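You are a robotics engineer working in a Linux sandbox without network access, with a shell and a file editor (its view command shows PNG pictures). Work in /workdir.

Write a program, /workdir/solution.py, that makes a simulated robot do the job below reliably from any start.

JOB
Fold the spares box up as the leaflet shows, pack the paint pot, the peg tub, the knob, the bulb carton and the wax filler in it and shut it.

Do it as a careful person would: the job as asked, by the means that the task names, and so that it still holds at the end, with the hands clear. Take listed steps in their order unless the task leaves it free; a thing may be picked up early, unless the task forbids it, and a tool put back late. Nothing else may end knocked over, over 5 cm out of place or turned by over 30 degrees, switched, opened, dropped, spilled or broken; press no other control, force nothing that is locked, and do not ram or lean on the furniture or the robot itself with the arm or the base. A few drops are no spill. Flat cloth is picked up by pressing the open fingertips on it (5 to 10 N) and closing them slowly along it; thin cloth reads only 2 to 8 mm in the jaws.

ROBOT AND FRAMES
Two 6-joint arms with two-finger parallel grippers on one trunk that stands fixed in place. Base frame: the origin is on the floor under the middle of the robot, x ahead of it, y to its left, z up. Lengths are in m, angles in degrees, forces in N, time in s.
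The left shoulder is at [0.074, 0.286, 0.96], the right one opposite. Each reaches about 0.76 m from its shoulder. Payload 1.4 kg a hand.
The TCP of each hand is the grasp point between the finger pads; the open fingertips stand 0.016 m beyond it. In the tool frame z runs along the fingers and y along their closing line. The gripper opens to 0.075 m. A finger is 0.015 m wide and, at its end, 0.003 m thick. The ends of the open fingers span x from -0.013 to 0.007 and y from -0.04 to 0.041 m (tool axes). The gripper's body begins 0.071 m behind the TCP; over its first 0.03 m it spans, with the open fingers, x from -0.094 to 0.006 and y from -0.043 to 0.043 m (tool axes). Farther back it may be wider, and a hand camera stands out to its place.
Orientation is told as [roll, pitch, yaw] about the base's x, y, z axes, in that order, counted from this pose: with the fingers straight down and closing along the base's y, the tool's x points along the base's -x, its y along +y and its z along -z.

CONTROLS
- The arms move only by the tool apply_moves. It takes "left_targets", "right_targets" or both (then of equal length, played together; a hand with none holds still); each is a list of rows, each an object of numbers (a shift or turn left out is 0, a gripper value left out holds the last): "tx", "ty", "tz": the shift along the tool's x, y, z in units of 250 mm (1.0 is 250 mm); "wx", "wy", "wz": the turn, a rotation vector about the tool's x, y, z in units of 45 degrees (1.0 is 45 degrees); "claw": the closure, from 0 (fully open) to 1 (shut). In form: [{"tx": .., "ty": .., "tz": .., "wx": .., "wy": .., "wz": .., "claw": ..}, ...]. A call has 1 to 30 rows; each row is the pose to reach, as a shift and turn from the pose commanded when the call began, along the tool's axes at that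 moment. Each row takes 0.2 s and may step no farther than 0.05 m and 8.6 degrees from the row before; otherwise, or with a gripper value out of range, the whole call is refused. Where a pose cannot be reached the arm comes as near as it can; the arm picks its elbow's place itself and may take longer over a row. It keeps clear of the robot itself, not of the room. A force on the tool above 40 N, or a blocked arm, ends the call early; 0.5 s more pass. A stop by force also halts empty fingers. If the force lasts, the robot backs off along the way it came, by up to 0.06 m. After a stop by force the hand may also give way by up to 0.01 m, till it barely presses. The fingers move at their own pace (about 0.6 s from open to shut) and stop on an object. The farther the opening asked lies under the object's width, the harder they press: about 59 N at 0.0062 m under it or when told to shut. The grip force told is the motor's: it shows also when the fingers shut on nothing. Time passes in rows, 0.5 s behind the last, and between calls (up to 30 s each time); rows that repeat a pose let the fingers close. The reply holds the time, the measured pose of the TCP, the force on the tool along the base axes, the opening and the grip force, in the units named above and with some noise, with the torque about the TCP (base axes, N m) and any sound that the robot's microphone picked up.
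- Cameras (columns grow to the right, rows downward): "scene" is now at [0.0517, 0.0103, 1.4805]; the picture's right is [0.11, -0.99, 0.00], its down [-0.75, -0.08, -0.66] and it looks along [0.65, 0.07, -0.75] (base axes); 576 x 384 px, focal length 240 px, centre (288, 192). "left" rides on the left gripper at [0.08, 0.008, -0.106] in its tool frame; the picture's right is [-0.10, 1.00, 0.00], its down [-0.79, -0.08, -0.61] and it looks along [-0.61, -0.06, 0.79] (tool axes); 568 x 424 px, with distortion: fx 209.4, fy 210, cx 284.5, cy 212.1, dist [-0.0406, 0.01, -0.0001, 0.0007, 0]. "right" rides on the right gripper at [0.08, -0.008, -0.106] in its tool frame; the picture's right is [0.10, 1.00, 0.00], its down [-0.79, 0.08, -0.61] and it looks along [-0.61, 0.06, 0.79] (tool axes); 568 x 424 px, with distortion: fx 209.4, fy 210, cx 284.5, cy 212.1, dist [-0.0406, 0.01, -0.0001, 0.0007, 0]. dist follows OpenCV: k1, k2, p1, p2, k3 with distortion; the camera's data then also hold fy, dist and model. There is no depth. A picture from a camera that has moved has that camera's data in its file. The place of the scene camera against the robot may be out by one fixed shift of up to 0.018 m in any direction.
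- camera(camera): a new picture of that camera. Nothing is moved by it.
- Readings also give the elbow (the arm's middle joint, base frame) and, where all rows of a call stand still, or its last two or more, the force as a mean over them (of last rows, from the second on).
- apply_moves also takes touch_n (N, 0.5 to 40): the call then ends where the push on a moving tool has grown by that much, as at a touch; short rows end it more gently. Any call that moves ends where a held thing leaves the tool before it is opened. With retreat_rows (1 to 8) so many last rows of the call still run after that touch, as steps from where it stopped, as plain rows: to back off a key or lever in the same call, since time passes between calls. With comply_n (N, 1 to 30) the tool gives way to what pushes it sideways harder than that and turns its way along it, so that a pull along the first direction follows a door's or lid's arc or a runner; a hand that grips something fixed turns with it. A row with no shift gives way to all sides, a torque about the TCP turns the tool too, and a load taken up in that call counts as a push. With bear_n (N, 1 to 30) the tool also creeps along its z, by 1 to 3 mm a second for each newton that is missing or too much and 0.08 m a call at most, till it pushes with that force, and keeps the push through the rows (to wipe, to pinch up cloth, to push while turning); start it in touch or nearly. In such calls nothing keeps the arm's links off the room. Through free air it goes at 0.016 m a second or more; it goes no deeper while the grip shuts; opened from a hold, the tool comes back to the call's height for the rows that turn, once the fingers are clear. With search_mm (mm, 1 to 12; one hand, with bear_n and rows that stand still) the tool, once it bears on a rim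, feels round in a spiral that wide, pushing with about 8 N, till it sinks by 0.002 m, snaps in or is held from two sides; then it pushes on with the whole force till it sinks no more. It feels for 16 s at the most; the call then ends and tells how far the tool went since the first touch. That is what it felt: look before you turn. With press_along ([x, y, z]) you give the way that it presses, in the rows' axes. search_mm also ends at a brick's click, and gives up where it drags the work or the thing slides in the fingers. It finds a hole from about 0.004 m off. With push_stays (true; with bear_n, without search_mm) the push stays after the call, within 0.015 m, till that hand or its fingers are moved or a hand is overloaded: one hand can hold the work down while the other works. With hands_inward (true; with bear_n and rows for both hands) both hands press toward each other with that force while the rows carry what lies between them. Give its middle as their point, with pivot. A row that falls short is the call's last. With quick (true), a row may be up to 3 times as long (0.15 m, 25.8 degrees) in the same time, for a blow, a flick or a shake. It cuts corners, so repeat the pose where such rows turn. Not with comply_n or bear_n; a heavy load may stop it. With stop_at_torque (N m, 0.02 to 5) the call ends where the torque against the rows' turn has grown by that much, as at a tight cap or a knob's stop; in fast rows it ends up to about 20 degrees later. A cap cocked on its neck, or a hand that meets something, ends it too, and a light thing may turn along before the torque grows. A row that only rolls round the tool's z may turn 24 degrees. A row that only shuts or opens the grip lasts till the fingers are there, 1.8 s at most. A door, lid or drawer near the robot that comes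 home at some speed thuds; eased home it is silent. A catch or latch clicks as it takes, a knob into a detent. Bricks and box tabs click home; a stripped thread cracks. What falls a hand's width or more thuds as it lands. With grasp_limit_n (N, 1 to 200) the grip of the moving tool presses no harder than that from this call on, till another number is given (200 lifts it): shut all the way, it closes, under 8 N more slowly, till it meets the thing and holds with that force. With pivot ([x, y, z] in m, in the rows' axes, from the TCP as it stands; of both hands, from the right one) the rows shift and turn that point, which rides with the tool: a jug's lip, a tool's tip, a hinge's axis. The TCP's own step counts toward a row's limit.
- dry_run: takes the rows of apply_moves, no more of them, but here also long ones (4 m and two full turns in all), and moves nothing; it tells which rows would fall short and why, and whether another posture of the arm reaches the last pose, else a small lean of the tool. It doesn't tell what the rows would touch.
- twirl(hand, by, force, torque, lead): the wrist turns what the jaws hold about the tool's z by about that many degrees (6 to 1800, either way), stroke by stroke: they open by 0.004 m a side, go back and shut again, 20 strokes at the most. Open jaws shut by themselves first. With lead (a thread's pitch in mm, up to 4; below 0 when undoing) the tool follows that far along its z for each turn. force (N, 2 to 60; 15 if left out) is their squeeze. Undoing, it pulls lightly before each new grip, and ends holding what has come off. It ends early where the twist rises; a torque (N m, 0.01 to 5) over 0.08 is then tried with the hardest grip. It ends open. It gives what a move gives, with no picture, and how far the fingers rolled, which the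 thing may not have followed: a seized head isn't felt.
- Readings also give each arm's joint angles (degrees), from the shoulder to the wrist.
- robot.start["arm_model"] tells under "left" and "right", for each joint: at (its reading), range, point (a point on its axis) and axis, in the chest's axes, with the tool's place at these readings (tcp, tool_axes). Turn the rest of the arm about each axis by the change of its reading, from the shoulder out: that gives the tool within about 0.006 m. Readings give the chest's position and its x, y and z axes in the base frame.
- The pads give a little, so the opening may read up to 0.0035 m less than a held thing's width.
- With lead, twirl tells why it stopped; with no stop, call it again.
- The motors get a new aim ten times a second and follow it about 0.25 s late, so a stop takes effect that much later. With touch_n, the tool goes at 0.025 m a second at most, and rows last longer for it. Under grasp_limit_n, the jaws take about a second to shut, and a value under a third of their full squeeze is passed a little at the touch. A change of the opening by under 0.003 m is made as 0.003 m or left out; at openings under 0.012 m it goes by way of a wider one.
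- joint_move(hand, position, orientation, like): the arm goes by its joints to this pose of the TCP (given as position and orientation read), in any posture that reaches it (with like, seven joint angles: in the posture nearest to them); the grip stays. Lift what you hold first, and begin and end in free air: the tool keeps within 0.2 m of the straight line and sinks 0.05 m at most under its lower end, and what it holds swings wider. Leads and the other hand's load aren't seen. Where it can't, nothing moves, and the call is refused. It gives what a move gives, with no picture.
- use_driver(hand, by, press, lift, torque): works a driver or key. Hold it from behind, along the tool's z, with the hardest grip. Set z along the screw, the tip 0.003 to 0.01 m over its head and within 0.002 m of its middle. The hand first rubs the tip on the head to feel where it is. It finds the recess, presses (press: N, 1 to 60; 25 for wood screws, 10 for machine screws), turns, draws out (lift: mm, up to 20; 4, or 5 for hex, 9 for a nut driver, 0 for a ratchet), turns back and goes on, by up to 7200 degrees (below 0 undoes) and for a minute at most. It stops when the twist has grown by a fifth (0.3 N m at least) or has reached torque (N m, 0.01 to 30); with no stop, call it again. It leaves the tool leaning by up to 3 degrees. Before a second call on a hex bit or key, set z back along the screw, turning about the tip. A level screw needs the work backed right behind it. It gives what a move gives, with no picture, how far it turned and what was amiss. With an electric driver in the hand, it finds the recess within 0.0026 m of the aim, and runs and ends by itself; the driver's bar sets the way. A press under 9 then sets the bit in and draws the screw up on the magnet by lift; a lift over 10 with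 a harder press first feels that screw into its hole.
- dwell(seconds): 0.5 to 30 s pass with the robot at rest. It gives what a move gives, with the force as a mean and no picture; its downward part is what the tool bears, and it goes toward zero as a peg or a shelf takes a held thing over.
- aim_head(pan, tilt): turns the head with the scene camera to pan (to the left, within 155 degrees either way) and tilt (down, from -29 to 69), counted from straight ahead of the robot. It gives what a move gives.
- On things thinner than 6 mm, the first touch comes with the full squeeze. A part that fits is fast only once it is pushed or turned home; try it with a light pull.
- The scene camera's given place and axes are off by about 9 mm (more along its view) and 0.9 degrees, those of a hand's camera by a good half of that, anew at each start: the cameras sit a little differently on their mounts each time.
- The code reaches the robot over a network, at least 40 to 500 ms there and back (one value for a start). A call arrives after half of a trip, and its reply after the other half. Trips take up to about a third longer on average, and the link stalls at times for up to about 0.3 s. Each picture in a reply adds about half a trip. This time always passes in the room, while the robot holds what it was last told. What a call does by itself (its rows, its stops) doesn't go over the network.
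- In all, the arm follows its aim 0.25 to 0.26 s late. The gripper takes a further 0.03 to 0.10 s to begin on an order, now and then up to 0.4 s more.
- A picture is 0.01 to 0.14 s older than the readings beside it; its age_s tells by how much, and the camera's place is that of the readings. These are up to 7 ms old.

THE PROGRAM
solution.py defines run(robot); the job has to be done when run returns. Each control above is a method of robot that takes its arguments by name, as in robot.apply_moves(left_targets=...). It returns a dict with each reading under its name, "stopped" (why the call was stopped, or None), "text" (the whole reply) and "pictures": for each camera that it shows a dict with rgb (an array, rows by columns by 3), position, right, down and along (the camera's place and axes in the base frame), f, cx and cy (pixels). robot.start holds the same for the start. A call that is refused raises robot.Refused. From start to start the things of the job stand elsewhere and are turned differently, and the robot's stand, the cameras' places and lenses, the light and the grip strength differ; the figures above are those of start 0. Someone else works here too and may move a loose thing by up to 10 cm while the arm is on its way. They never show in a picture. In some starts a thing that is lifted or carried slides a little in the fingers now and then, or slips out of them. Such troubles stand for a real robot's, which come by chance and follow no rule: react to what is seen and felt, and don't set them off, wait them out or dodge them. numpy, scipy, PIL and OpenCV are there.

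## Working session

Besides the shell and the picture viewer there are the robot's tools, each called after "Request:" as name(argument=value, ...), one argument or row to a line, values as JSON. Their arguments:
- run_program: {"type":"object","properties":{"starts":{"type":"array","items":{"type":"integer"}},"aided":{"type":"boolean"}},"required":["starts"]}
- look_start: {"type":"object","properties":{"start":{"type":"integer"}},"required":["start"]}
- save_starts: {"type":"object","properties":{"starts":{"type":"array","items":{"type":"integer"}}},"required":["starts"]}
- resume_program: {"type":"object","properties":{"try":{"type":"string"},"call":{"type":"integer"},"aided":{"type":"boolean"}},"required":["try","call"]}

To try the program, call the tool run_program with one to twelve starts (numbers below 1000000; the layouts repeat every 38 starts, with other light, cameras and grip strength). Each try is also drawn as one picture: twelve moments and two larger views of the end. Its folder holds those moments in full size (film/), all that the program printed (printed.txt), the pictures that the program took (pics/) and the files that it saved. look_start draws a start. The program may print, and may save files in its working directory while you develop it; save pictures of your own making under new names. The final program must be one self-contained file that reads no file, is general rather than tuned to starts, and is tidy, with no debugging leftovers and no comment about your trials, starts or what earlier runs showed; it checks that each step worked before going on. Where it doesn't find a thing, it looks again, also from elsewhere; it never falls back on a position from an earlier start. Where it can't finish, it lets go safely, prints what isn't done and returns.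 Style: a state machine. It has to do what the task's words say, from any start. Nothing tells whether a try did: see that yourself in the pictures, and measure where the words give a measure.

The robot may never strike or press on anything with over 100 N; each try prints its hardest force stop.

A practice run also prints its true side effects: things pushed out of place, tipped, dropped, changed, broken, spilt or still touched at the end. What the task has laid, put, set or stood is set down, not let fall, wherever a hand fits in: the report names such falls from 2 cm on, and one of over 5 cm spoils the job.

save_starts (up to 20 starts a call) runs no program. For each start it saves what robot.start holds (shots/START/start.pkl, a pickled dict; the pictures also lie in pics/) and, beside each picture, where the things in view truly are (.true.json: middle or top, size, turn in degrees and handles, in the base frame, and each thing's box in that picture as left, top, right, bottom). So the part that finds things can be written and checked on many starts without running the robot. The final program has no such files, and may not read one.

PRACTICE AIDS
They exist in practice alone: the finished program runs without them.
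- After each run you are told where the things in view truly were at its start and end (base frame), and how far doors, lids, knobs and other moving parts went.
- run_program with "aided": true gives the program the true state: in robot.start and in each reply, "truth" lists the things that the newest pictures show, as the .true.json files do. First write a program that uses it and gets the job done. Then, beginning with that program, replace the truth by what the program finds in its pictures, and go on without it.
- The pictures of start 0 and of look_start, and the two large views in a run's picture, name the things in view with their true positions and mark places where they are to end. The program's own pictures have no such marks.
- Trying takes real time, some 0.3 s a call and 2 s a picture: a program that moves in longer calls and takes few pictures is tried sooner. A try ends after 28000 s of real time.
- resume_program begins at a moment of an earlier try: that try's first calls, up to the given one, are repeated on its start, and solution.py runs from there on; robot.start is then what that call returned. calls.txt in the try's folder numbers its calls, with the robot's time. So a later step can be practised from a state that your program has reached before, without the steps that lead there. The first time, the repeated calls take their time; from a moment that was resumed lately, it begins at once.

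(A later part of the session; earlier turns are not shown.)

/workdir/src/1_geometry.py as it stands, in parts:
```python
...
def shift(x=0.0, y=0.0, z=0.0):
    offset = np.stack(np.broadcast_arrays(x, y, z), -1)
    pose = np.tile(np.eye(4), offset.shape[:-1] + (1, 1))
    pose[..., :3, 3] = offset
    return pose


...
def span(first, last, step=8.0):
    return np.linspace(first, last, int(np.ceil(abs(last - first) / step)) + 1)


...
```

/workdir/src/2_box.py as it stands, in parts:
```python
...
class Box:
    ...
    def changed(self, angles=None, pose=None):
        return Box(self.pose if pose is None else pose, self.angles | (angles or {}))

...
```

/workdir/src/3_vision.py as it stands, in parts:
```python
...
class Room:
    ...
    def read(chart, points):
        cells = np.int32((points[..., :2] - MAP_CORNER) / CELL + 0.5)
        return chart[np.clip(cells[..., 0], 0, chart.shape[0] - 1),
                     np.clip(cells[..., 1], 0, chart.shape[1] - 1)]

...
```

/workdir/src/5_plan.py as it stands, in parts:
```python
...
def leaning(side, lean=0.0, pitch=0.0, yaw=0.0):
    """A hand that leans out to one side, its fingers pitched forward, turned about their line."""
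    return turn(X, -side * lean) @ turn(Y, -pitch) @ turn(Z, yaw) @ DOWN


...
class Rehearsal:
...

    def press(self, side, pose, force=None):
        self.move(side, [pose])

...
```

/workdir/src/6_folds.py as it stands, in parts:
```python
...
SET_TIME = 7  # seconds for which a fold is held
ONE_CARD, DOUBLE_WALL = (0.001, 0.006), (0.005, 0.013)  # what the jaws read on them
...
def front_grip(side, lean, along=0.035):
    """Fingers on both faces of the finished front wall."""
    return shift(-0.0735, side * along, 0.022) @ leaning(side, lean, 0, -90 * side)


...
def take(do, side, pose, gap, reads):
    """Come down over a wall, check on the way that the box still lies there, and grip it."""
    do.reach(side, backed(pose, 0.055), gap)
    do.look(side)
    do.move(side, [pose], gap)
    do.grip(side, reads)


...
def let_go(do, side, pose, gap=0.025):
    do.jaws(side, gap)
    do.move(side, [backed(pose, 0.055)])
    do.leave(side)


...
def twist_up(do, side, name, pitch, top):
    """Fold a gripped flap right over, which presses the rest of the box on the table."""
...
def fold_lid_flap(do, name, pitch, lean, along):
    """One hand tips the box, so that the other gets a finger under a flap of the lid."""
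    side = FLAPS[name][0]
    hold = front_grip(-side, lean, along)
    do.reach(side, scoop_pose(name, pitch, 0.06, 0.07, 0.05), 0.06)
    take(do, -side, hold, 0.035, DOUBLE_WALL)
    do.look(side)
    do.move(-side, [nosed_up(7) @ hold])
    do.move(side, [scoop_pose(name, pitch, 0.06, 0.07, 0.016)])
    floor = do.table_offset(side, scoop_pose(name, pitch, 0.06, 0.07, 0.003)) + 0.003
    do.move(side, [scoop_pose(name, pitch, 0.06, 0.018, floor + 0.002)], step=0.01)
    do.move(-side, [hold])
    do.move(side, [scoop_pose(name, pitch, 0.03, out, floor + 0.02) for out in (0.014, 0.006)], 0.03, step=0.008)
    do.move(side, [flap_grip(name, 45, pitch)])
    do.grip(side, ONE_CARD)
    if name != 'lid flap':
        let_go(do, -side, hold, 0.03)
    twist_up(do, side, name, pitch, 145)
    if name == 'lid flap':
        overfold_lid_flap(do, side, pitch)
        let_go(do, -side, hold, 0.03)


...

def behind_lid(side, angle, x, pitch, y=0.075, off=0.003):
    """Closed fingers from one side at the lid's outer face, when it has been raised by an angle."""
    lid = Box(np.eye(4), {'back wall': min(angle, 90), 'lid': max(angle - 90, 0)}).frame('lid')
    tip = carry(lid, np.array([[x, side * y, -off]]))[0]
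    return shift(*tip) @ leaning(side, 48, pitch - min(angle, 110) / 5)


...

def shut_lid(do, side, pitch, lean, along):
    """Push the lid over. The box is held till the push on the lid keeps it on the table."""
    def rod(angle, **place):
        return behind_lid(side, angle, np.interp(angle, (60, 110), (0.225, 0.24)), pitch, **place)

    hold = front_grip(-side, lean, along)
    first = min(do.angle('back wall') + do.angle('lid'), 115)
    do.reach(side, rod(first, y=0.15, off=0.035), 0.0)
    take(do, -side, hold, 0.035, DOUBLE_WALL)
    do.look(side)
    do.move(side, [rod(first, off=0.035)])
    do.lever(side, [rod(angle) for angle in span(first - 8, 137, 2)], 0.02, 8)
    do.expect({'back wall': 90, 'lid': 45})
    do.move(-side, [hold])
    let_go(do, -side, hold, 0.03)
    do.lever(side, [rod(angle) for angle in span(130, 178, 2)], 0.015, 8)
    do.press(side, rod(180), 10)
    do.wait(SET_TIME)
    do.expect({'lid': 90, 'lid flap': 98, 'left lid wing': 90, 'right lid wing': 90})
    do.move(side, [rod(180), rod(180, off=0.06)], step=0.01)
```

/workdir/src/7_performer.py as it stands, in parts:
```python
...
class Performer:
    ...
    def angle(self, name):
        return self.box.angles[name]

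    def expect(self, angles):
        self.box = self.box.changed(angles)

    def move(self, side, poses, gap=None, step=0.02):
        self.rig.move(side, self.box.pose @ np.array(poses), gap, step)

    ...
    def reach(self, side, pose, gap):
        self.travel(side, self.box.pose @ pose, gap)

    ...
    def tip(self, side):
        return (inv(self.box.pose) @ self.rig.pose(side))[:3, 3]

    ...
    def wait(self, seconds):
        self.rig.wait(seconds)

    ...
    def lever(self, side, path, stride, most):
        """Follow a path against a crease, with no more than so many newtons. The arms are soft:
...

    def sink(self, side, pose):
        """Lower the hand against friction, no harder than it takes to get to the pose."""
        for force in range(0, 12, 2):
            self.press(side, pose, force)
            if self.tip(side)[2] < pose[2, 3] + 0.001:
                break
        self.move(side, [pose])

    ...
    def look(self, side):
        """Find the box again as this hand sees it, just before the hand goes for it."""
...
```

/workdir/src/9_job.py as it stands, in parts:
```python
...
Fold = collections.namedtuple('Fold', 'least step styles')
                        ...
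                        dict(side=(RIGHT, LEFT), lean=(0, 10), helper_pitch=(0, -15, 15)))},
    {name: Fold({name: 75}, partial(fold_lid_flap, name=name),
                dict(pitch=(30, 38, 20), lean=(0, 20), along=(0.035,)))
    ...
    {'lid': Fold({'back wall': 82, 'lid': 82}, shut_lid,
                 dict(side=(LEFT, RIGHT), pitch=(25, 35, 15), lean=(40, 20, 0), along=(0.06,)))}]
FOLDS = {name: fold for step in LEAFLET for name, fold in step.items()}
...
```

View /workdir/runs/077_start14/film.png

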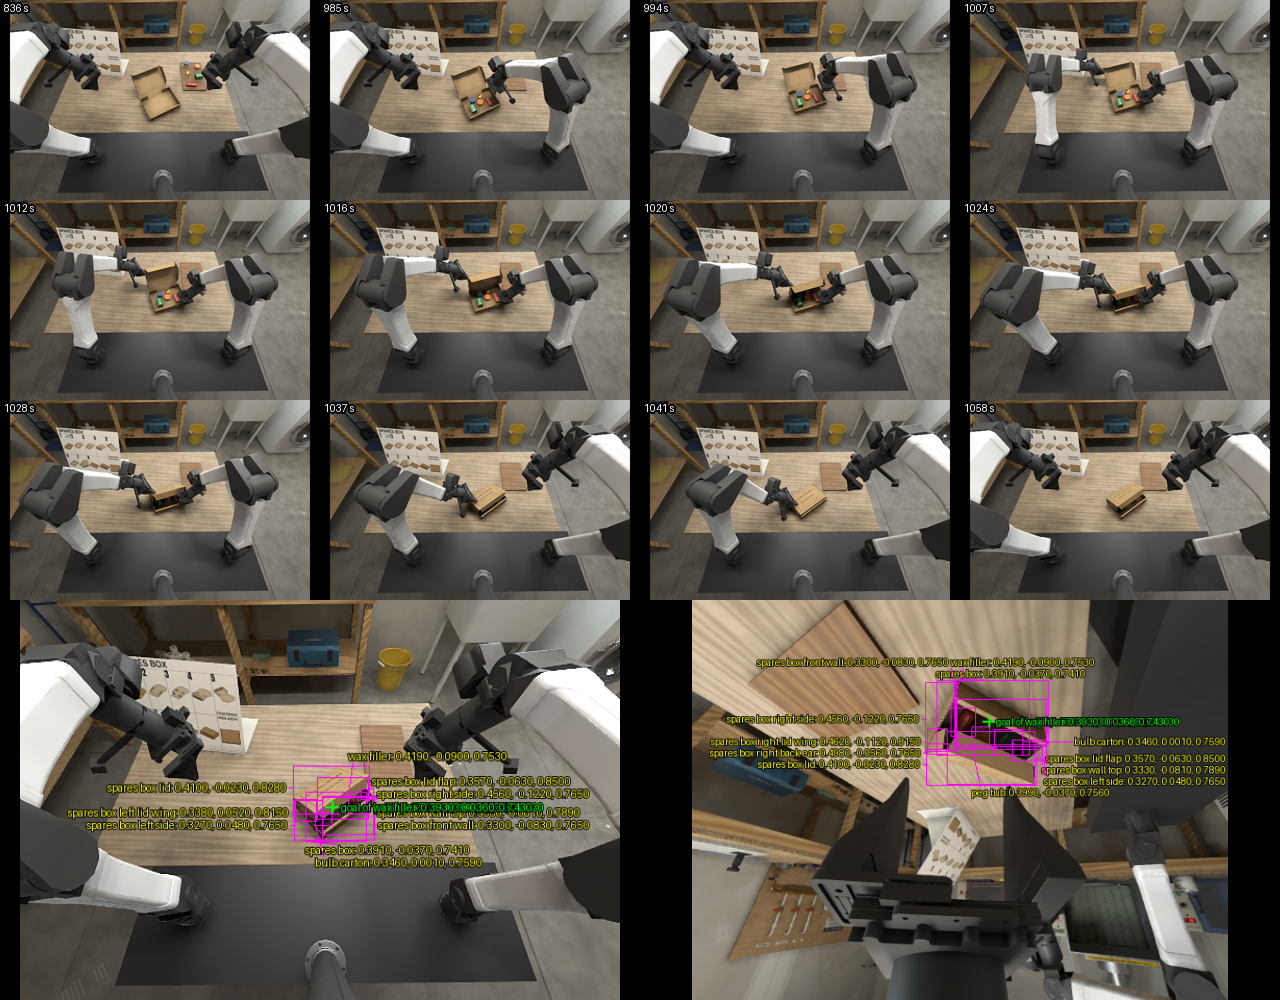

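```bash
cd /workdir
cp src/6_folds.py tmp/6_folds_overfold.py; ls runs/07[0-3]*/state*; grep "^==" runs/07[0-2]*/log.txt
python3 - <<'E'
p='/workdir/src/6_folds.py'; s=open(p).read()
a=s.index("    if name != 'lid flap':"); b=s.index("def behind_lid")
s=s[:a]+'''    let_go(do, -side, hold, 0.03)
    twist_up(do, side, name, pitch, 120 if name == 'lid flap' else 148)


'''+s[b:]
a=s.index("def shut_lid")
s=s[:a]+'''def astride(side, point, gap, lean, pitch=20):
    """Jaws that close along the box's x, with the front fingertip at a point."""
    pose = shift(*point) @ leaning(side, lean, pitch, -90 * side)
    return pose @ shift(y=np.sign(pose[0, 1]) * gap / 2)


def push_lid(do, side, pitch, last):
    """Push the lid from behind till it has been raised by this angle. Returns the hand's pose."""
    def rod(angle, off=0.003):
        x, y = (np.interp(angle, (70, 115), ends) for ends in ((0.22, 0.225), (0.075, 0.035)))
        return behind_lid(side, angle, x, pitch, y, off)

    first = do.angle('back wall') + do.angle('lid')
    do.move(side, [rod(first, 0.035)])
    do.lever(side, [rod(angle) for angle in span(first - 8, last, 2)], 0.02, 8)
    return rod


def shut_lid(do, side, pitch, lean):
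    """Crease the lid while the other hand holds the box, bring it over, and tuck its flap in."""
    def beside_lid():
        return behind_lid(side, do.angle('back wall') + do.angle('lid'), 0.22, pitch, 0.15, 0.035)

    if do.angle('lid') < 10:
        hold = front_grip(-side, 40, 0.06)
        do.reach(side, beside_lid(), 0.0)
        take(do, -side, hold, 0.035, DOUBLE_WALL)
        do.look(side)
        rod = push_lid(do, side, pitch, 127)
        do.wait(3)
        do.move(side, [rod(angle, 0.012) for angle in span(120, 60, 12)])
        do.expect({'back wall': 48, 'lid': 15})
        do.move(side, [beside_lid()])
        do.move(-side, [hold])
        let_go(do, -side, hold, 0.03)
    do.reach(side, beside_lid(), 0.0)
    stop = astride(-side, (-0.081, side * 0.03, 0.02), 0, lean, 40)
    do.reach(-side, shift(-0.02, 0, 0.04) @ stop, 0.0)
    do.look(-side)
    do.move(-side, [shift(-0.01) @ stop, stop], step=0.01)
    rod = push_lid(do, side, pitch, 153)
    do.expect({'back wall': 89, 'lid': 64})
    tuck_flap(do, side, lean, stop, rod(153, 0.04))


def tuck_flap(do, side, lean, stop, clear):
    """One finger keeps the lid down and the other bends the flap in behind the front wall, while
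    the other hand backs the box up. The flap's spring then holds the lid shut."""
    def jaws_at(x, z, gap=0.038):
        return astride(-side, (x, -side * 0.01, z), gap, lean)

    backing = astride(side, (0.089, side * 0.01, 0.025), 0, 25, 0)
    do.move(-side, [shift(-0.035) @ stop, jaws_at(-0.125, 0.14), jaws_at(-0.075, 0.145)], 0.038)
    do.look(-side)
    do.move(-side, [jaws_at(-0.072, 0.115), jaws_at(-0.073, 0.088)], step=0.01)
    do.move(side, [clear, shift(0.025, 0, 0.07) @ backing, shift(0.02) @ backing])
    do.move(side, [backing], step=0.008)
    do.steer(-side, [jaws_at(*at) for at in ((-0.065, 0.085), (-0.057, 0.081), (-0.057, 0.071),
                                             (-0.058, 0.061), (-0.059, 0.053))])
    do.move(-side, [jaws_at(-0.075, 0.055), jaws_at(-0.09, 0.052)], step=0.008)
    do.press(-side, jaws_at(-0.09, 0.037), 5)
    do.wait(SET_TIME)
    do.expect({'back wall': 90, 'lid': 90, 'lid flap': 90, 'left lid wing': 88, 'right lid wing': 88})
    do.move(side, [shift(0.02) @ backing, shift(0.025, 0, 0.07) @ backing])
    do.move(-side, [jaws_at(-0.09, 0.04), jaws_at(-0.095, 0.11)], step=0.01)


'''
open(p,'w').write(s)
p='/workdir/src/7_performer.py'; s=open(p).read()
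s=s.replace('''    def sink(self''','''    def steer(self, side, path):
        """Bring the fingertips to each pose in turn, against springy card, by aiming beyond it.
        The box gives with the other hand."""
        rest, held_at, lead = self.box.pose, self.rig.pose(-side)[:2, 3], np.zeros(3)
        for pose in path:
            for _ in range(4):
                self.move(side, [shift(*lead) @ pose], step=0.008)
                self.box = self.box.changed(pose=shift(*self.rig.pose(-side)[:2, 3] - held_at) @ rest)
                miss = pose[:3, 3] - self.tip(side)
                lead = np.clip(lead + 0.8 * miss, -0.012, [0.03, 0.012, 0.012])
                if norm(miss) < 0.002:
                    break

    def sink(self''')
open(p,'w').write(s)
p='/workdir/src/5_plan.py'; s=open(p).read()
s=s.replace("""    def press(self, side, pose, force=None):""","""    def steer(self, side, path):
        self.move(side, path)

    def press(self, side, pose, force=None):""")
open(p,'w').write(s)
p='/workdir/src/9_job.py'; s=open(p).read()
s=s.replace("pitch=(25, 35, 15), lean=(40, 20, 0), along=(0.06,))","pitch=(25, 35, 15), lean=(10, 20, 0))").replace("Fold({name: 75}","Fold({name: 55 if name == 'lid flap' else 75}")
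open(p,'w').write(s)
E
```

```text
runs/070_start14/state_379.pkl
runs/070_start14/state_445.pkl
runs/070_start14/state_448.pkl
runs/070_start14/state_464.pkl
runs/070_start14/state_511.pkl
runs/070_start14/state_515.pkl
runs/070_start14/state_531.pkl
runs/070_start14/state_571.pkl
runs/070_start14/state_575.pkl
runs/070_start14/state_591.pkl
runs/070_start14/state_631.pkl
runs/070_start14/state_635.pkl
runs/070_start14/state_691.pkl
runs/071_start14/state_500.pkl
runs/072_start14/state_500.pkl
runs/073_start14/state_532.pkl
runs/073_start14/state_535.pkl
runs/073_start14/state_539.pkl
runs/073_start14/state_551.pkl
runs/073_start14/state_575.pkl
runs/073_start14/state_579.pkl
runs/073_start14/state_591.pkl
runs/073_start14/state_615.pkl
runs/073_start14/state_619.pkl
runs/073_start14/state_667.pkl
runs/073_start14/state_671.pkl
runs/073_start14/state_687.pkl
runs/070_start14/log.txt:== inner wall #379 t=515 (0.431 0.077 0.0) {'side': -1, 'lean': 10, 'helper_pitch': 0}
runs/070_start14/log.txt:== lid flap #464 t=586 (0.361 0.018 59.0) {'pitch': 38, 'lean': 0, 'along': 0.035}
runs/070_start14/log.txt:== left lid wing #531 t=668 (0.360 0.135 42.0) {'pitch': 30, 'lean': 0, 'along': 0.035}
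runs/070_start14/log.txt:== right lid wing #591 t=735 (0.368 -0.005 29.5) {'pitch': 38, 'lean': 0, 'along': 0.035}
runs/070_start14/log.txt:== back wall #635 t=781 (0.373 0.001 29.1) {'side': 1, 'pitch': 20, 'lean': 0, 'along': 0.04}
```

```bash
cd /workdir; wc -l src/*; ls runs | tail -20; cat dev/build
```

```text
   249 src/1_geometry.py
   123 src/2_box.py
   299 src/3_vision.py
   113 src/3b_spares.py
   209 src/4_rig.py
   231 src/5_plan.py
   118 src/5b_packplan.py
   362 src/6_folds.py
   162 src/7_performer.py
   103 src/8_packer.py
   191 src/9_job.py
  2160 total
059_start9
060_start14
060_start9
061_start14
062_start14
063_start14
064_start14
065_start14
066_start14
067_start14
068_start14
069_start14
070_start14
071_start14
072_start14
073_start14
074_start14
075_start14
076_start14
077_start14
#!/usr/bin/env python3
"""dev/build [final] [key=value ...] [resume=RUN:CALL] [exp=file]"""
import sys,glob,base64
src=''.join(open(f).read() for f in sorted(glob.glob('/workdir/src/[0-9]*.py')))
if sys.argv[1:]!=['final']:
    opt={k:(int(v) if v.lstrip('-').isdigit() else v) for k,v in (a.split('=') for a in sys.argv[1:])}; st=''
    if 'resume' in opt:
        r,c=opt['resume'].split(':'); d=sorted(glob.glob('/workdir/runs/%s*'%r))[0]; c=int(c); import pickle,zlib
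        f=max((int(f.split('_')[-1][:-4]),f) for f in glob.glob(d+'/state_*.pkl') if int(f.split('_')[-1][:-4])<=c)[1]; S=pickle.loads(zlib.decompress(open(f,'rb').read()))
        for n,side,C,*_ in pickle.load(open(d+'/moves.pkl','rb')):
            if S['n']<n<=c: S['rig']['commanded'][side]=C
        S['n']=c; st=base64.b64encode(zlib.compress(pickle.dumps(S))).decode(); print(f,S['state'])
    src+='\nOPT=%r\n'%opt+open('/workdir/dev/patch.py').read()+(open(opt['exp']).read() if 'exp' in opt else '')+'\nSTATE=%r\n'%st
compile(src,'s','exec'); open('/workdir/solution.py','w').write(src)
```

```bash
cd /workdir; cat src/1_geometry.py src/2_box.py
```

```text
"""Fold the spares box as the leaflet shows, pack the five spares in it and shut it.

Lengths are in metres and angles in degrees; a pose is a 4 x 4 matrix. There are three frames:
  work frame  the robot's base frame, lowered so that z = 0 is the table top
  box frame   the middle of the box's floor, x towards the lid, y towards its left side
  hand frame  the tool's axes, midway between the fingertips
"""
import collections
import copy
import itertools
from functools import partial

import cv2
import numpy as np
from numpy.linalg import inv, norm
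from scipy.optimize import least_squares, minimize
from scipy.spatial.transform import Rotation

X, Y, Z = np.eye(3)
LEFT, RIGHT = 1, -1
DOWN = np.diag([-1.0, 1.0, -1.0, 1.0])  # a hand with its fingers straight down, closing along y
TABLE_GUESS = 0.74  # a common bench height; calibration measures the rest


class Setback(Exception):
    """A step did not go as it should. The hands let go and the job is looked at afresh."""


class Lost(Exception):
    """A spare is not to be seen where it was."""


# ---------------------------------------------------------------------------------------------
# Poses
# ---------------------------------------------------------------------------------------------

def shift(x=0.0, y=0.0, z=0.0):
    offset = np.stack(np.broadcast_arrays(x, y, z), -1)
    pose = np.tile(np.eye(4), offset.shape[:-1] + (1, 1))
    pose[..., :3, 3] = offset
    return pose


def turn(axis, degrees, about=(0.0, 0.0, 0.0)):
    angle = np.radians(degrees)[..., None, None]
    skew = np.cross(np.eye(3), axis)
    rotation = np.eye(3) + np.sin(angle) * skew + (1 - np.cos(angle)) * (skew @ skew)
    pose = np.tile(np.eye(4), np.shape(degrees) + (1, 1))
    pose[..., :3, :3] = rotation
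    pose[..., :3, 3] = about - rotation @ about
    return pose


def placed(x, y, yaw):
    """A pose flat on the table."""
    return shift(x, y) @ turn(Z, yaw)


def place_of(pose):
    """The x, y and yaw of a pose that is flat on the table."""
    return np.array([pose[0, 3], pose[1, 3], np.degrees(np.arctan2(pose[1, 0], pose[0, 0]))])


def pose_from(vector):
    """A pose from a shift and a rotation vector in radians."""
    pose = shift(*vector[:3])
    pose[:3, :3] = Rotation.from_rotvec(vector[3:]).as_matrix()
    return pose


def vector_from(pose):
    return np.r_[pose[:3, 3], Rotation.from_matrix(pose[:3, :3]).as_rotvec()]


def carry(pose, points):
    """Points given in a pose's frame, in the frame that the pose is given in."""
    return points @ np.swapaxes(pose[..., :3, :3], -1, -2) + pose[..., None, :3, 3]


def raised(pose, height):
    return shift(z=height) @ pose


def backed(pose, distance):
    """A hand pose drawn back along the fingers."""
    return pose @ shift(z=-distance)


def span(first, last, step=8.0):
    return np.linspace(first, last, int(np.ceil(abs(last - first) / step)) + 1)


def wrap(degrees, period=360.0):
    return (degrees + period / 2) % period - period / 2


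def unit(vectors):
    return vectors / (norm(vectors, axis=-1, keepdims=True) + 1e-12)


def cos_sin(degrees):
    return np.cos(np.radians(degrees)), np.sin(np.radians(degrees))


# ---------------------------------------------------------------------------------------------
# The arms
# ---------------------------------------------------------------------------------------------

FULL_GAP = 0.075
TIP_FROM_TCP = shift(z=0.016)
UPPER_ARM, FOREARM, FOREARM_DROP, WRIST = 0.264, 0.245, 0.06, 0.074
TIP_FROM_WRIST = np.array([0.044, 0.0, 0.1823])
WRIST_TO_TOOL = np.array([[0, 0, 1, 0], [0, 1, 0, 0], [-1, 0, 0, 0], [0, 0, 0, 1.0]])
JOINT_RANGE = np.array([[-148, -88, 2, -88, 2, -118], [173, 118, 175, 88, 178, 118.0]])
BEAM_FRONT, BEAM_TOP, FOOT_TOP = 0.177, 0.875 - TABLE_GUESS, 0.99 - TABLE_GUESS
JOINT_STIFFNESS = np.radians([80, 80, 80, 10, 10, 10])  # N m for each degree
METRES_PER_DEGREE = 0.0025  # weighs the room left in a joint against a clearance

# Balls (x, y, z, radius) in the hand frame: the gripper's body, the wrist and the camera.
HAND_BALLS = np.array([
    [-0.020, -0.022, -0.108, 0.028], [-0.020, 0.022, -0.108, 0.028],
    [-0.068, -0.022, -0.108, 0.028], [-0.068, 0.022, -0.108, 0.028],
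    [-0.044, 0.0, -0.150, 0.035], [-0.044, 0.0, -0.195, 0.038],
    [0.040, 0.0, -0.130, 0.012], [0.085, 0.0, -0.128, 0.026]])
# One finger: x, distance outward from its pad, z, radius.
FINGER_BALLS = np.array([
    [-0.001, 0.001, -0.003, 0.004], [-0.005, 0.002, -0.015, 0.007], [0.0, 0.003, -0.032, 0.007],
    [-0.022, 0.004, -0.032, 0.009], [-0.002, 0.008, -0.058, 0.010], [-0.042, 0.008, -0.058, 0.012]])
FINGER_HULL = np.array([
    [0.007, 0, 0.002], [-0.01, 0, 0.002], [0.007, 0.005, 0.002], [-0.01, 0.005, 0.002],
    [0.009, -0.001, -0.085], [0.009, 0.026, -0.085], [-0.08, 0, -0.085], [-0.08, 0.02, -0.085]])

# The errors of an arm's readings, with the mean and spread expected of each.
ERROR_MEAN = np.r_[[0] * 6, 0, 2, 2, 5, 5, 12, 0, 0, -0.0035, 0, -0.017, 0, [0] * 6]
ERROR_SPREAD = np.r_[[2.3] * 6,  # joint offsets
                     0.1, 4, 4, 5, 6, 6,  # sag, in degrees for each metre of the hand's lever
                     [0.006] * 3, 0.01, 0.01, 0.001,  # the arm's foot
                     [0.005] * 3, [0.006] * 3]  # the camera's mount


def hand_balls(gap):
    fingers = [FINGER_BALLS * [1, way, 1, 1] + [0, way * gap / 2, 0, 0] for way in (1, -1)]
    return np.vstack(fingers + [HAND_BALLS])


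class Arm:
    """Closed-form kinematics of one arm, and what lies between its readings and the truth."""

    def __init__(self, side):
        self.side = side
        self.name = 'left' if side == LEFT else 'right'
        self.foot = np.array([0.06, 0.3 * side, 0.96 - TABLE_GUESS])
        self.axes = np.array([-side * Z, Y, Y, Y, side * Z, -side * Z])
        self.set_errors(ERROR_MEAN, np.eye(4))

    def set_errors(self, errors, stand):
        self.offsets, self.sag = errors[:6], errors[6:12]
        self.stand = stand @ shift(*self.foot) @ pose_from(errors[12:18]) @ shift(*-self.foot)
        self.mount = pose_from(errors[18:])

    def links(self, joints):
        """The frames of the six joints, and that of the hand."""
        seats = (shift(*self.foot), shift(x=0.02), shift(z=UPPER_ARM),
                 shift(FOREARM, 0, FOREARM_DROP), shift(x=WRIST), WRIST_TO_TOOL)
        angles = np.moveaxis(joints - np.array([0, 0, 90, 0, 90, 0]), -1, 0)
        frames, frame = [], np.eye(4)
        for seat, axis, angle in zip(seats, self.axes, angles):
            frame = frame @ seat @ turn(axis, angle)
            frames.append(frame)
        return frames + [frame @ shift(*TIP_FROM_WRIST)]

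    def solve(self, pose):
        """The joint angles for a hand pose, and how far the arm is from full stretch."""
        wrist = pose[..., :3, 3] - pose[..., :3, :3] @ TIP_FROM_WRIST - self.foot
        ahead = unit(wrist * [1, 1, 0])
        across = np.cross(Z, ahead)
        tool_x, fingers = pose[..., :3, 0], pose[..., :3, 2]
        dip = np.arctan2(-fingers[..., 2], (fingers * ahead).sum(-1))
        swing = np.arcsin(np.clip((fingers * across).sum(-1), -1, 1))
        out = (wrist * ahead).sum(-1) - 0.02 - WRIST * np.cos(dip)
        up = wrist[..., 2] + WRIST * np.sin(dip)
        a, b, c = UPPER_ARM, np.hypot(FOREARM, FOREARM_DROP), np.hypot(out, up)
        at_shoulder = np.arccos(np.clip((a * a + c * c - b * b) / (2 * a * c), -1, 1))
        at_elbow = np.arccos(np.clip((a * a + b * b - c * c) / (2 * a * b), -1, 1))
        shoulder = np.pi / 2 - np.arctan2(up, out) - at_shoulder
        elbow = np.pi / 2 + np.arctan2(FOREARM_DROP, FOREARM) - at_elbow
        unrolled = -ahead * np.sin(dip)[..., None] - Z * np.cos(dip)[..., None]
        roll = np.arctan2((tool_x * np.cross(fingers, unrolled)).sum(-1),
                          (tool_x * unrolled).sum(-1))
        joints = [-self.side * np.arctan2(ahead[..., 1], ahead[..., 0]), shoulder,
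                  elbow + np.pi / 2, dip - shoulder - elbow, np.pi / 2 + self.side * swing,
                  -self.side * roll]
        return np.degrees(np.stack(joints, -1)), a + b - c

    def torques(self, joints, force, point=(0.0, 0.0, 0.0)):
        """The torques about the joints of a force at a point of the hand."""
        *frames, hand = self.links(joints)
        point = carry(hand, np.array([point]))[..., 0, :]
        return np.stack([(np.cross(frame[..., :3, :3] @ axis, point - frame[..., :3, 3]) * force).sum(-1)
                         for frame, axis in zip(frames, self.axes)], -1)

    def misreading(self, joints):
        """By how much the joints truly stand off these readings."""
        return self.offsets + self.sag * self.torques(joints, -Z, (-0.03, 0.0, -0.126))

    def true_pose(self, joints):
        return self.stand @ self.links(joints + self.misreading(joints))[-1]

    def joints_for(self, pose):
        """The readings at which the hand truly is at a pose."""
        joints = self.solve(inv(self.stand) @ pose)[0]
        return joints - self.misreading(joints - self.offsets)

    def pushing(self, pose, force):
        """Where to aim the soft arm so that the fingertips stay at a pose and push with a force."""
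        joints = self.joints_for(pose)
        return self.true_pose(joints + self.torques(joints, force) / JOINT_STIFFNESS)

    def reach(self, pose):
        """Rough readings for a pose, and the room that is left in the joints and in stretch."""
        joints, stretch = self.solve(inv(self.stand) @ pose)
        joints = joints - self.offsets
        to_stop = np.minimum(joints - JOINT_RANGE[0], JOINT_RANGE[1] - joints).min(-1)
        return joints, np.minimum(to_stop * METRES_PER_DEGREE, 1.5 * stretch)

    def balls(self, joints):
        """The middles and radii of balls that cover the hand and the forearm."""
        frames = self.links(joints)
        hand = np.vstack([[0.0, 0.0, -0.02, 0.02], HAND_BALLS])
        forearm = np.array([[0.0, 0, 0, 0.055], [0.08, 0, 0.055, 0.04], [0.16, 0, 0.06, 0.035],
                            [FOREARM, 0, FOREARM_DROP, 0.04]])
        middles = [carry(frames[-1], hand[:, :3]), carry(frames[2], forearm[:, :3])]
        return np.concatenate(middles, -2), np.r_[hand[:, 3], forearm[:, 3]]


def trunk_clearance(middles, radii):
    """How far balls are from the beam that carries the arms and from the arms' feet."""
    x, y, z = np.moveaxis(middles, -1, 0)
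    beam = np.hypot(np.maximum(x - BEAM_FRONT, 0), np.maximum(z - BEAM_TOP, 0))
    foot = np.hypot(np.maximum(np.hypot(x - 0.06, abs(y) - 0.3) - 0.075, 0),
                    np.maximum(z - FOOT_TOP, 0))
    return (np.minimum(beam, foot) - radii).min(-1)


def ball_clearance(middles, radii, other_middles, other_radii):
    apart = norm(middles[..., :, None, :] - other_middles[..., None, :, :], axis=-1)
    return (apart - radii[:, None] - other_radii).min((-1, -2))


# ---------------------------------------------------------------------------------------------
# The box: flat panels on creases
# ---------------------------------------------------------------------------------------------

CARD = 0.0028
SIDE_Y, EAR_X, WALL_X, LID_X, FLAP_X, WING_Y = 0.1065, 0.0731, 0.0766, 0.1237, 0.267, 0.1018
WALL_HEIGHT = 0.0472
SIDE_NAME = {LEFT: 'left', RIGHT: 'right'}


def both_halves(half):
    return half + [(x, -y) for x, y in reversed(half)]


def blank_panels():
    """Rows of name, parent, a point on the crease, the crease's axis and the flat outline."""
    rows = [
        ('floor', None, (0, 0), Z, both_halves([(-WALL_X, SIDE_Y), (WALL_X, SIDE_Y)])),
        ('front wall', 'floor', (-WALL_X, 0), Y, both_halves([(-0.1236, 0.107), (-WALL_X, 0.107)])),
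        ('wall top', 'front wall', (-0.1236, 0), Y,
         both_halves([(-0.1304, 0.1035), (-0.1236, 0.1035)])),
        ('inner wall', 'wall top', (-0.1304, 0), Y,
         both_halves([(-0.1765, 0.101), (-0.1304, 0.1035)])),
        ('back wall', 'floor', (WALL_X, 0), -Y, both_halves([(WALL_X, 0.107), (LID_X, 0.107)])),
        ('lid', 'back wall', (LID_X, 0), -Y, both_halves([(LID_X, WING_Y), (FLAP_X, WING_Y)])),
        ('lid flap', 'lid', (FLAP_X, 0), -Y, both_halves([(FLAP_X, 0.0965), (0.3056, 0.087)]))]
    for side, name in SIDE_NAME.items():
        for part, parent, (x, y), axis, outline in (
                ('side', 'floor', (0, SIDE_Y), side * X,
                 [(-EAR_X, SIDE_Y), (-EAR_X, 0.1537), (EAR_X, 0.1537), (EAR_X, SIDE_Y)]),
                ('front ear', f'{name} side', (-EAR_X, 0), Y,
                 [(-0.134, 0.11), (-0.134, 0.142), (-0.1144, 0.1518), (-EAR_X, 0.1518),
                  (-EAR_X, 0.11)]),
                ('back ear', f'{name} side', (EAR_X, 0), -Y,
                 [(EAR_X, 0.11), (EAR_X, 0.1518), (0.1076, 0.1518), (0.126, 0.142), (0.126, 0.11)]),
                ('lid wing', 'lid', (0, WING_Y), side * X,
                 [(0.1283, WING_Y), (0.1326, 0.115), (0.144, 0.126), (0.171, 0.141),
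                  (0.244, 0.141), (0.2594, WING_Y)])):
            outline = [(u, side * v) for u, v in outline][::side]
            rows.append((f'{name} {part}', parent, (x, side * y), axis, outline))
    return rows


class Blank:
    """The cut of the blank, with points along the panels' edges for matching to pictures."""

    def __init__(self):
        self.names, parents, points, axes, outlines = zip(*blank_panels())
        self.parents = [None if name is None else self.names.index(name) for name in parents]
        self.pivots = np.array([(x, y, CARD / 2) for x, y in points])
        self.axes = np.array(axes)
        self.carried_by = np.eye(len(self.names), dtype=bool)
        self.borders = np.tile([0.0, 0.0, -1.0], (len(self.names), 6, 1))
        self.corners, edges = [], []
        for panel, outline in enumerate(outlines):
            if panel:
                self.carried_by[panel] |= self.carried_by[self.parents[panel]]
            corners = np.array([(x, y, CARD / 2) for x, y in outline])
            self.corners.append(corners)
            for k, (start, end) in enumerate(zip(corners, np.roll(corners, -1, 0))):
                outward = np.cross(Z, unit(end - start))
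                self.borders[panel, k] = [*outward[:2], -outward @ start]
                count = int(norm(end - start) / 0.006)
                edges += [(panel, start + (end - start) * (i + 0.5) / count, outward)
                          for i in range(count)]
        self.edge_panels, self.edge_points, self.edge_outward = map(np.array, zip(*edges))

    def beyond(self, flat):
        """How far points (panels, points, 3), each in its panel's frame, are outside of it."""
        lines = self.borders
        return (flat[..., :2] @ np.swapaxes(lines[..., :2], 1, 2) + lines[:, None, :, 2]).max(-1)


BLANK = Blank()


class Box:
    """Where the box lies and how far each crease is folded."""

    def __init__(self, pose, angles=None):
        self.pose = pose
        self.angles = dict.fromkeys(BLANK.names, 0.0) | (angles or {})

    def changed(self, angles=None, pose=None):
        return Box(self.pose if pose is None else pose, self.angles | (angles or {}))

    def frames(self):
        """For each panel, the pose that takes it from the flat blank to where it is."""
        frames = [self.pose]
        for panel, name in list(enumerate(BLANK.names))[1:]:
            fold = turn(BLANK.axes[panel], self.angles[name], BLANK.pivots[panel])
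            frames.append(frames[BLANK.parents[panel]] @ fold)
        return np.array(frames)

    def frame(self, name):
        return self.frames()[BLANK.names.index(name)]

    def edges(self):
        """Points on the panels' edges, the way out of the panel there, and its normal."""
        frames = self.frames()[BLANK.edge_panels]
        points = carry(frames, BLANK.edge_points[:, None])[:, 0]
        outward = np.einsum('nij,nj->ni', frames[:, :3, :3], BLANK.edge_outward)
        return points, outward, frames[:, :3, 2]

    def clearance(self, middles, radii):
        """How far balls (..., balls, 3) are from the card."""
        flat = carry(inv(self.frames()), middles.reshape(-1, 3))
        apart = np.hypot(np.maximum(BLANK.beyond(flat), 0), flat[..., 2] - CARD / 2).min(0)
        return (apart.reshape(middles.shape[:-1]) - radii - CARD / 2).min(-1)

    def first_hit(self, eye, points):
        """The panel that each ray from the eye through a point meets first (-1: none), and
        how far along the way to that point."""
        to_flat = inv(self.frames())
        origin = carry(to_flat, eye[None])
        rays = carry(to_flat, points) - origin
        along = (CARD / 2 - origin[..., 2]) / (rays[..., 2] + 1e-12)
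        inside = BLANK.beyond(origin + rays * along[..., None]) < CARD / 2
        along = np.where(inside & (along > 0), along, np.inf)
        nearest = along.min(0)
        return np.where(np.isfinite(nearest), along.argmin(0), -1), nearest
```

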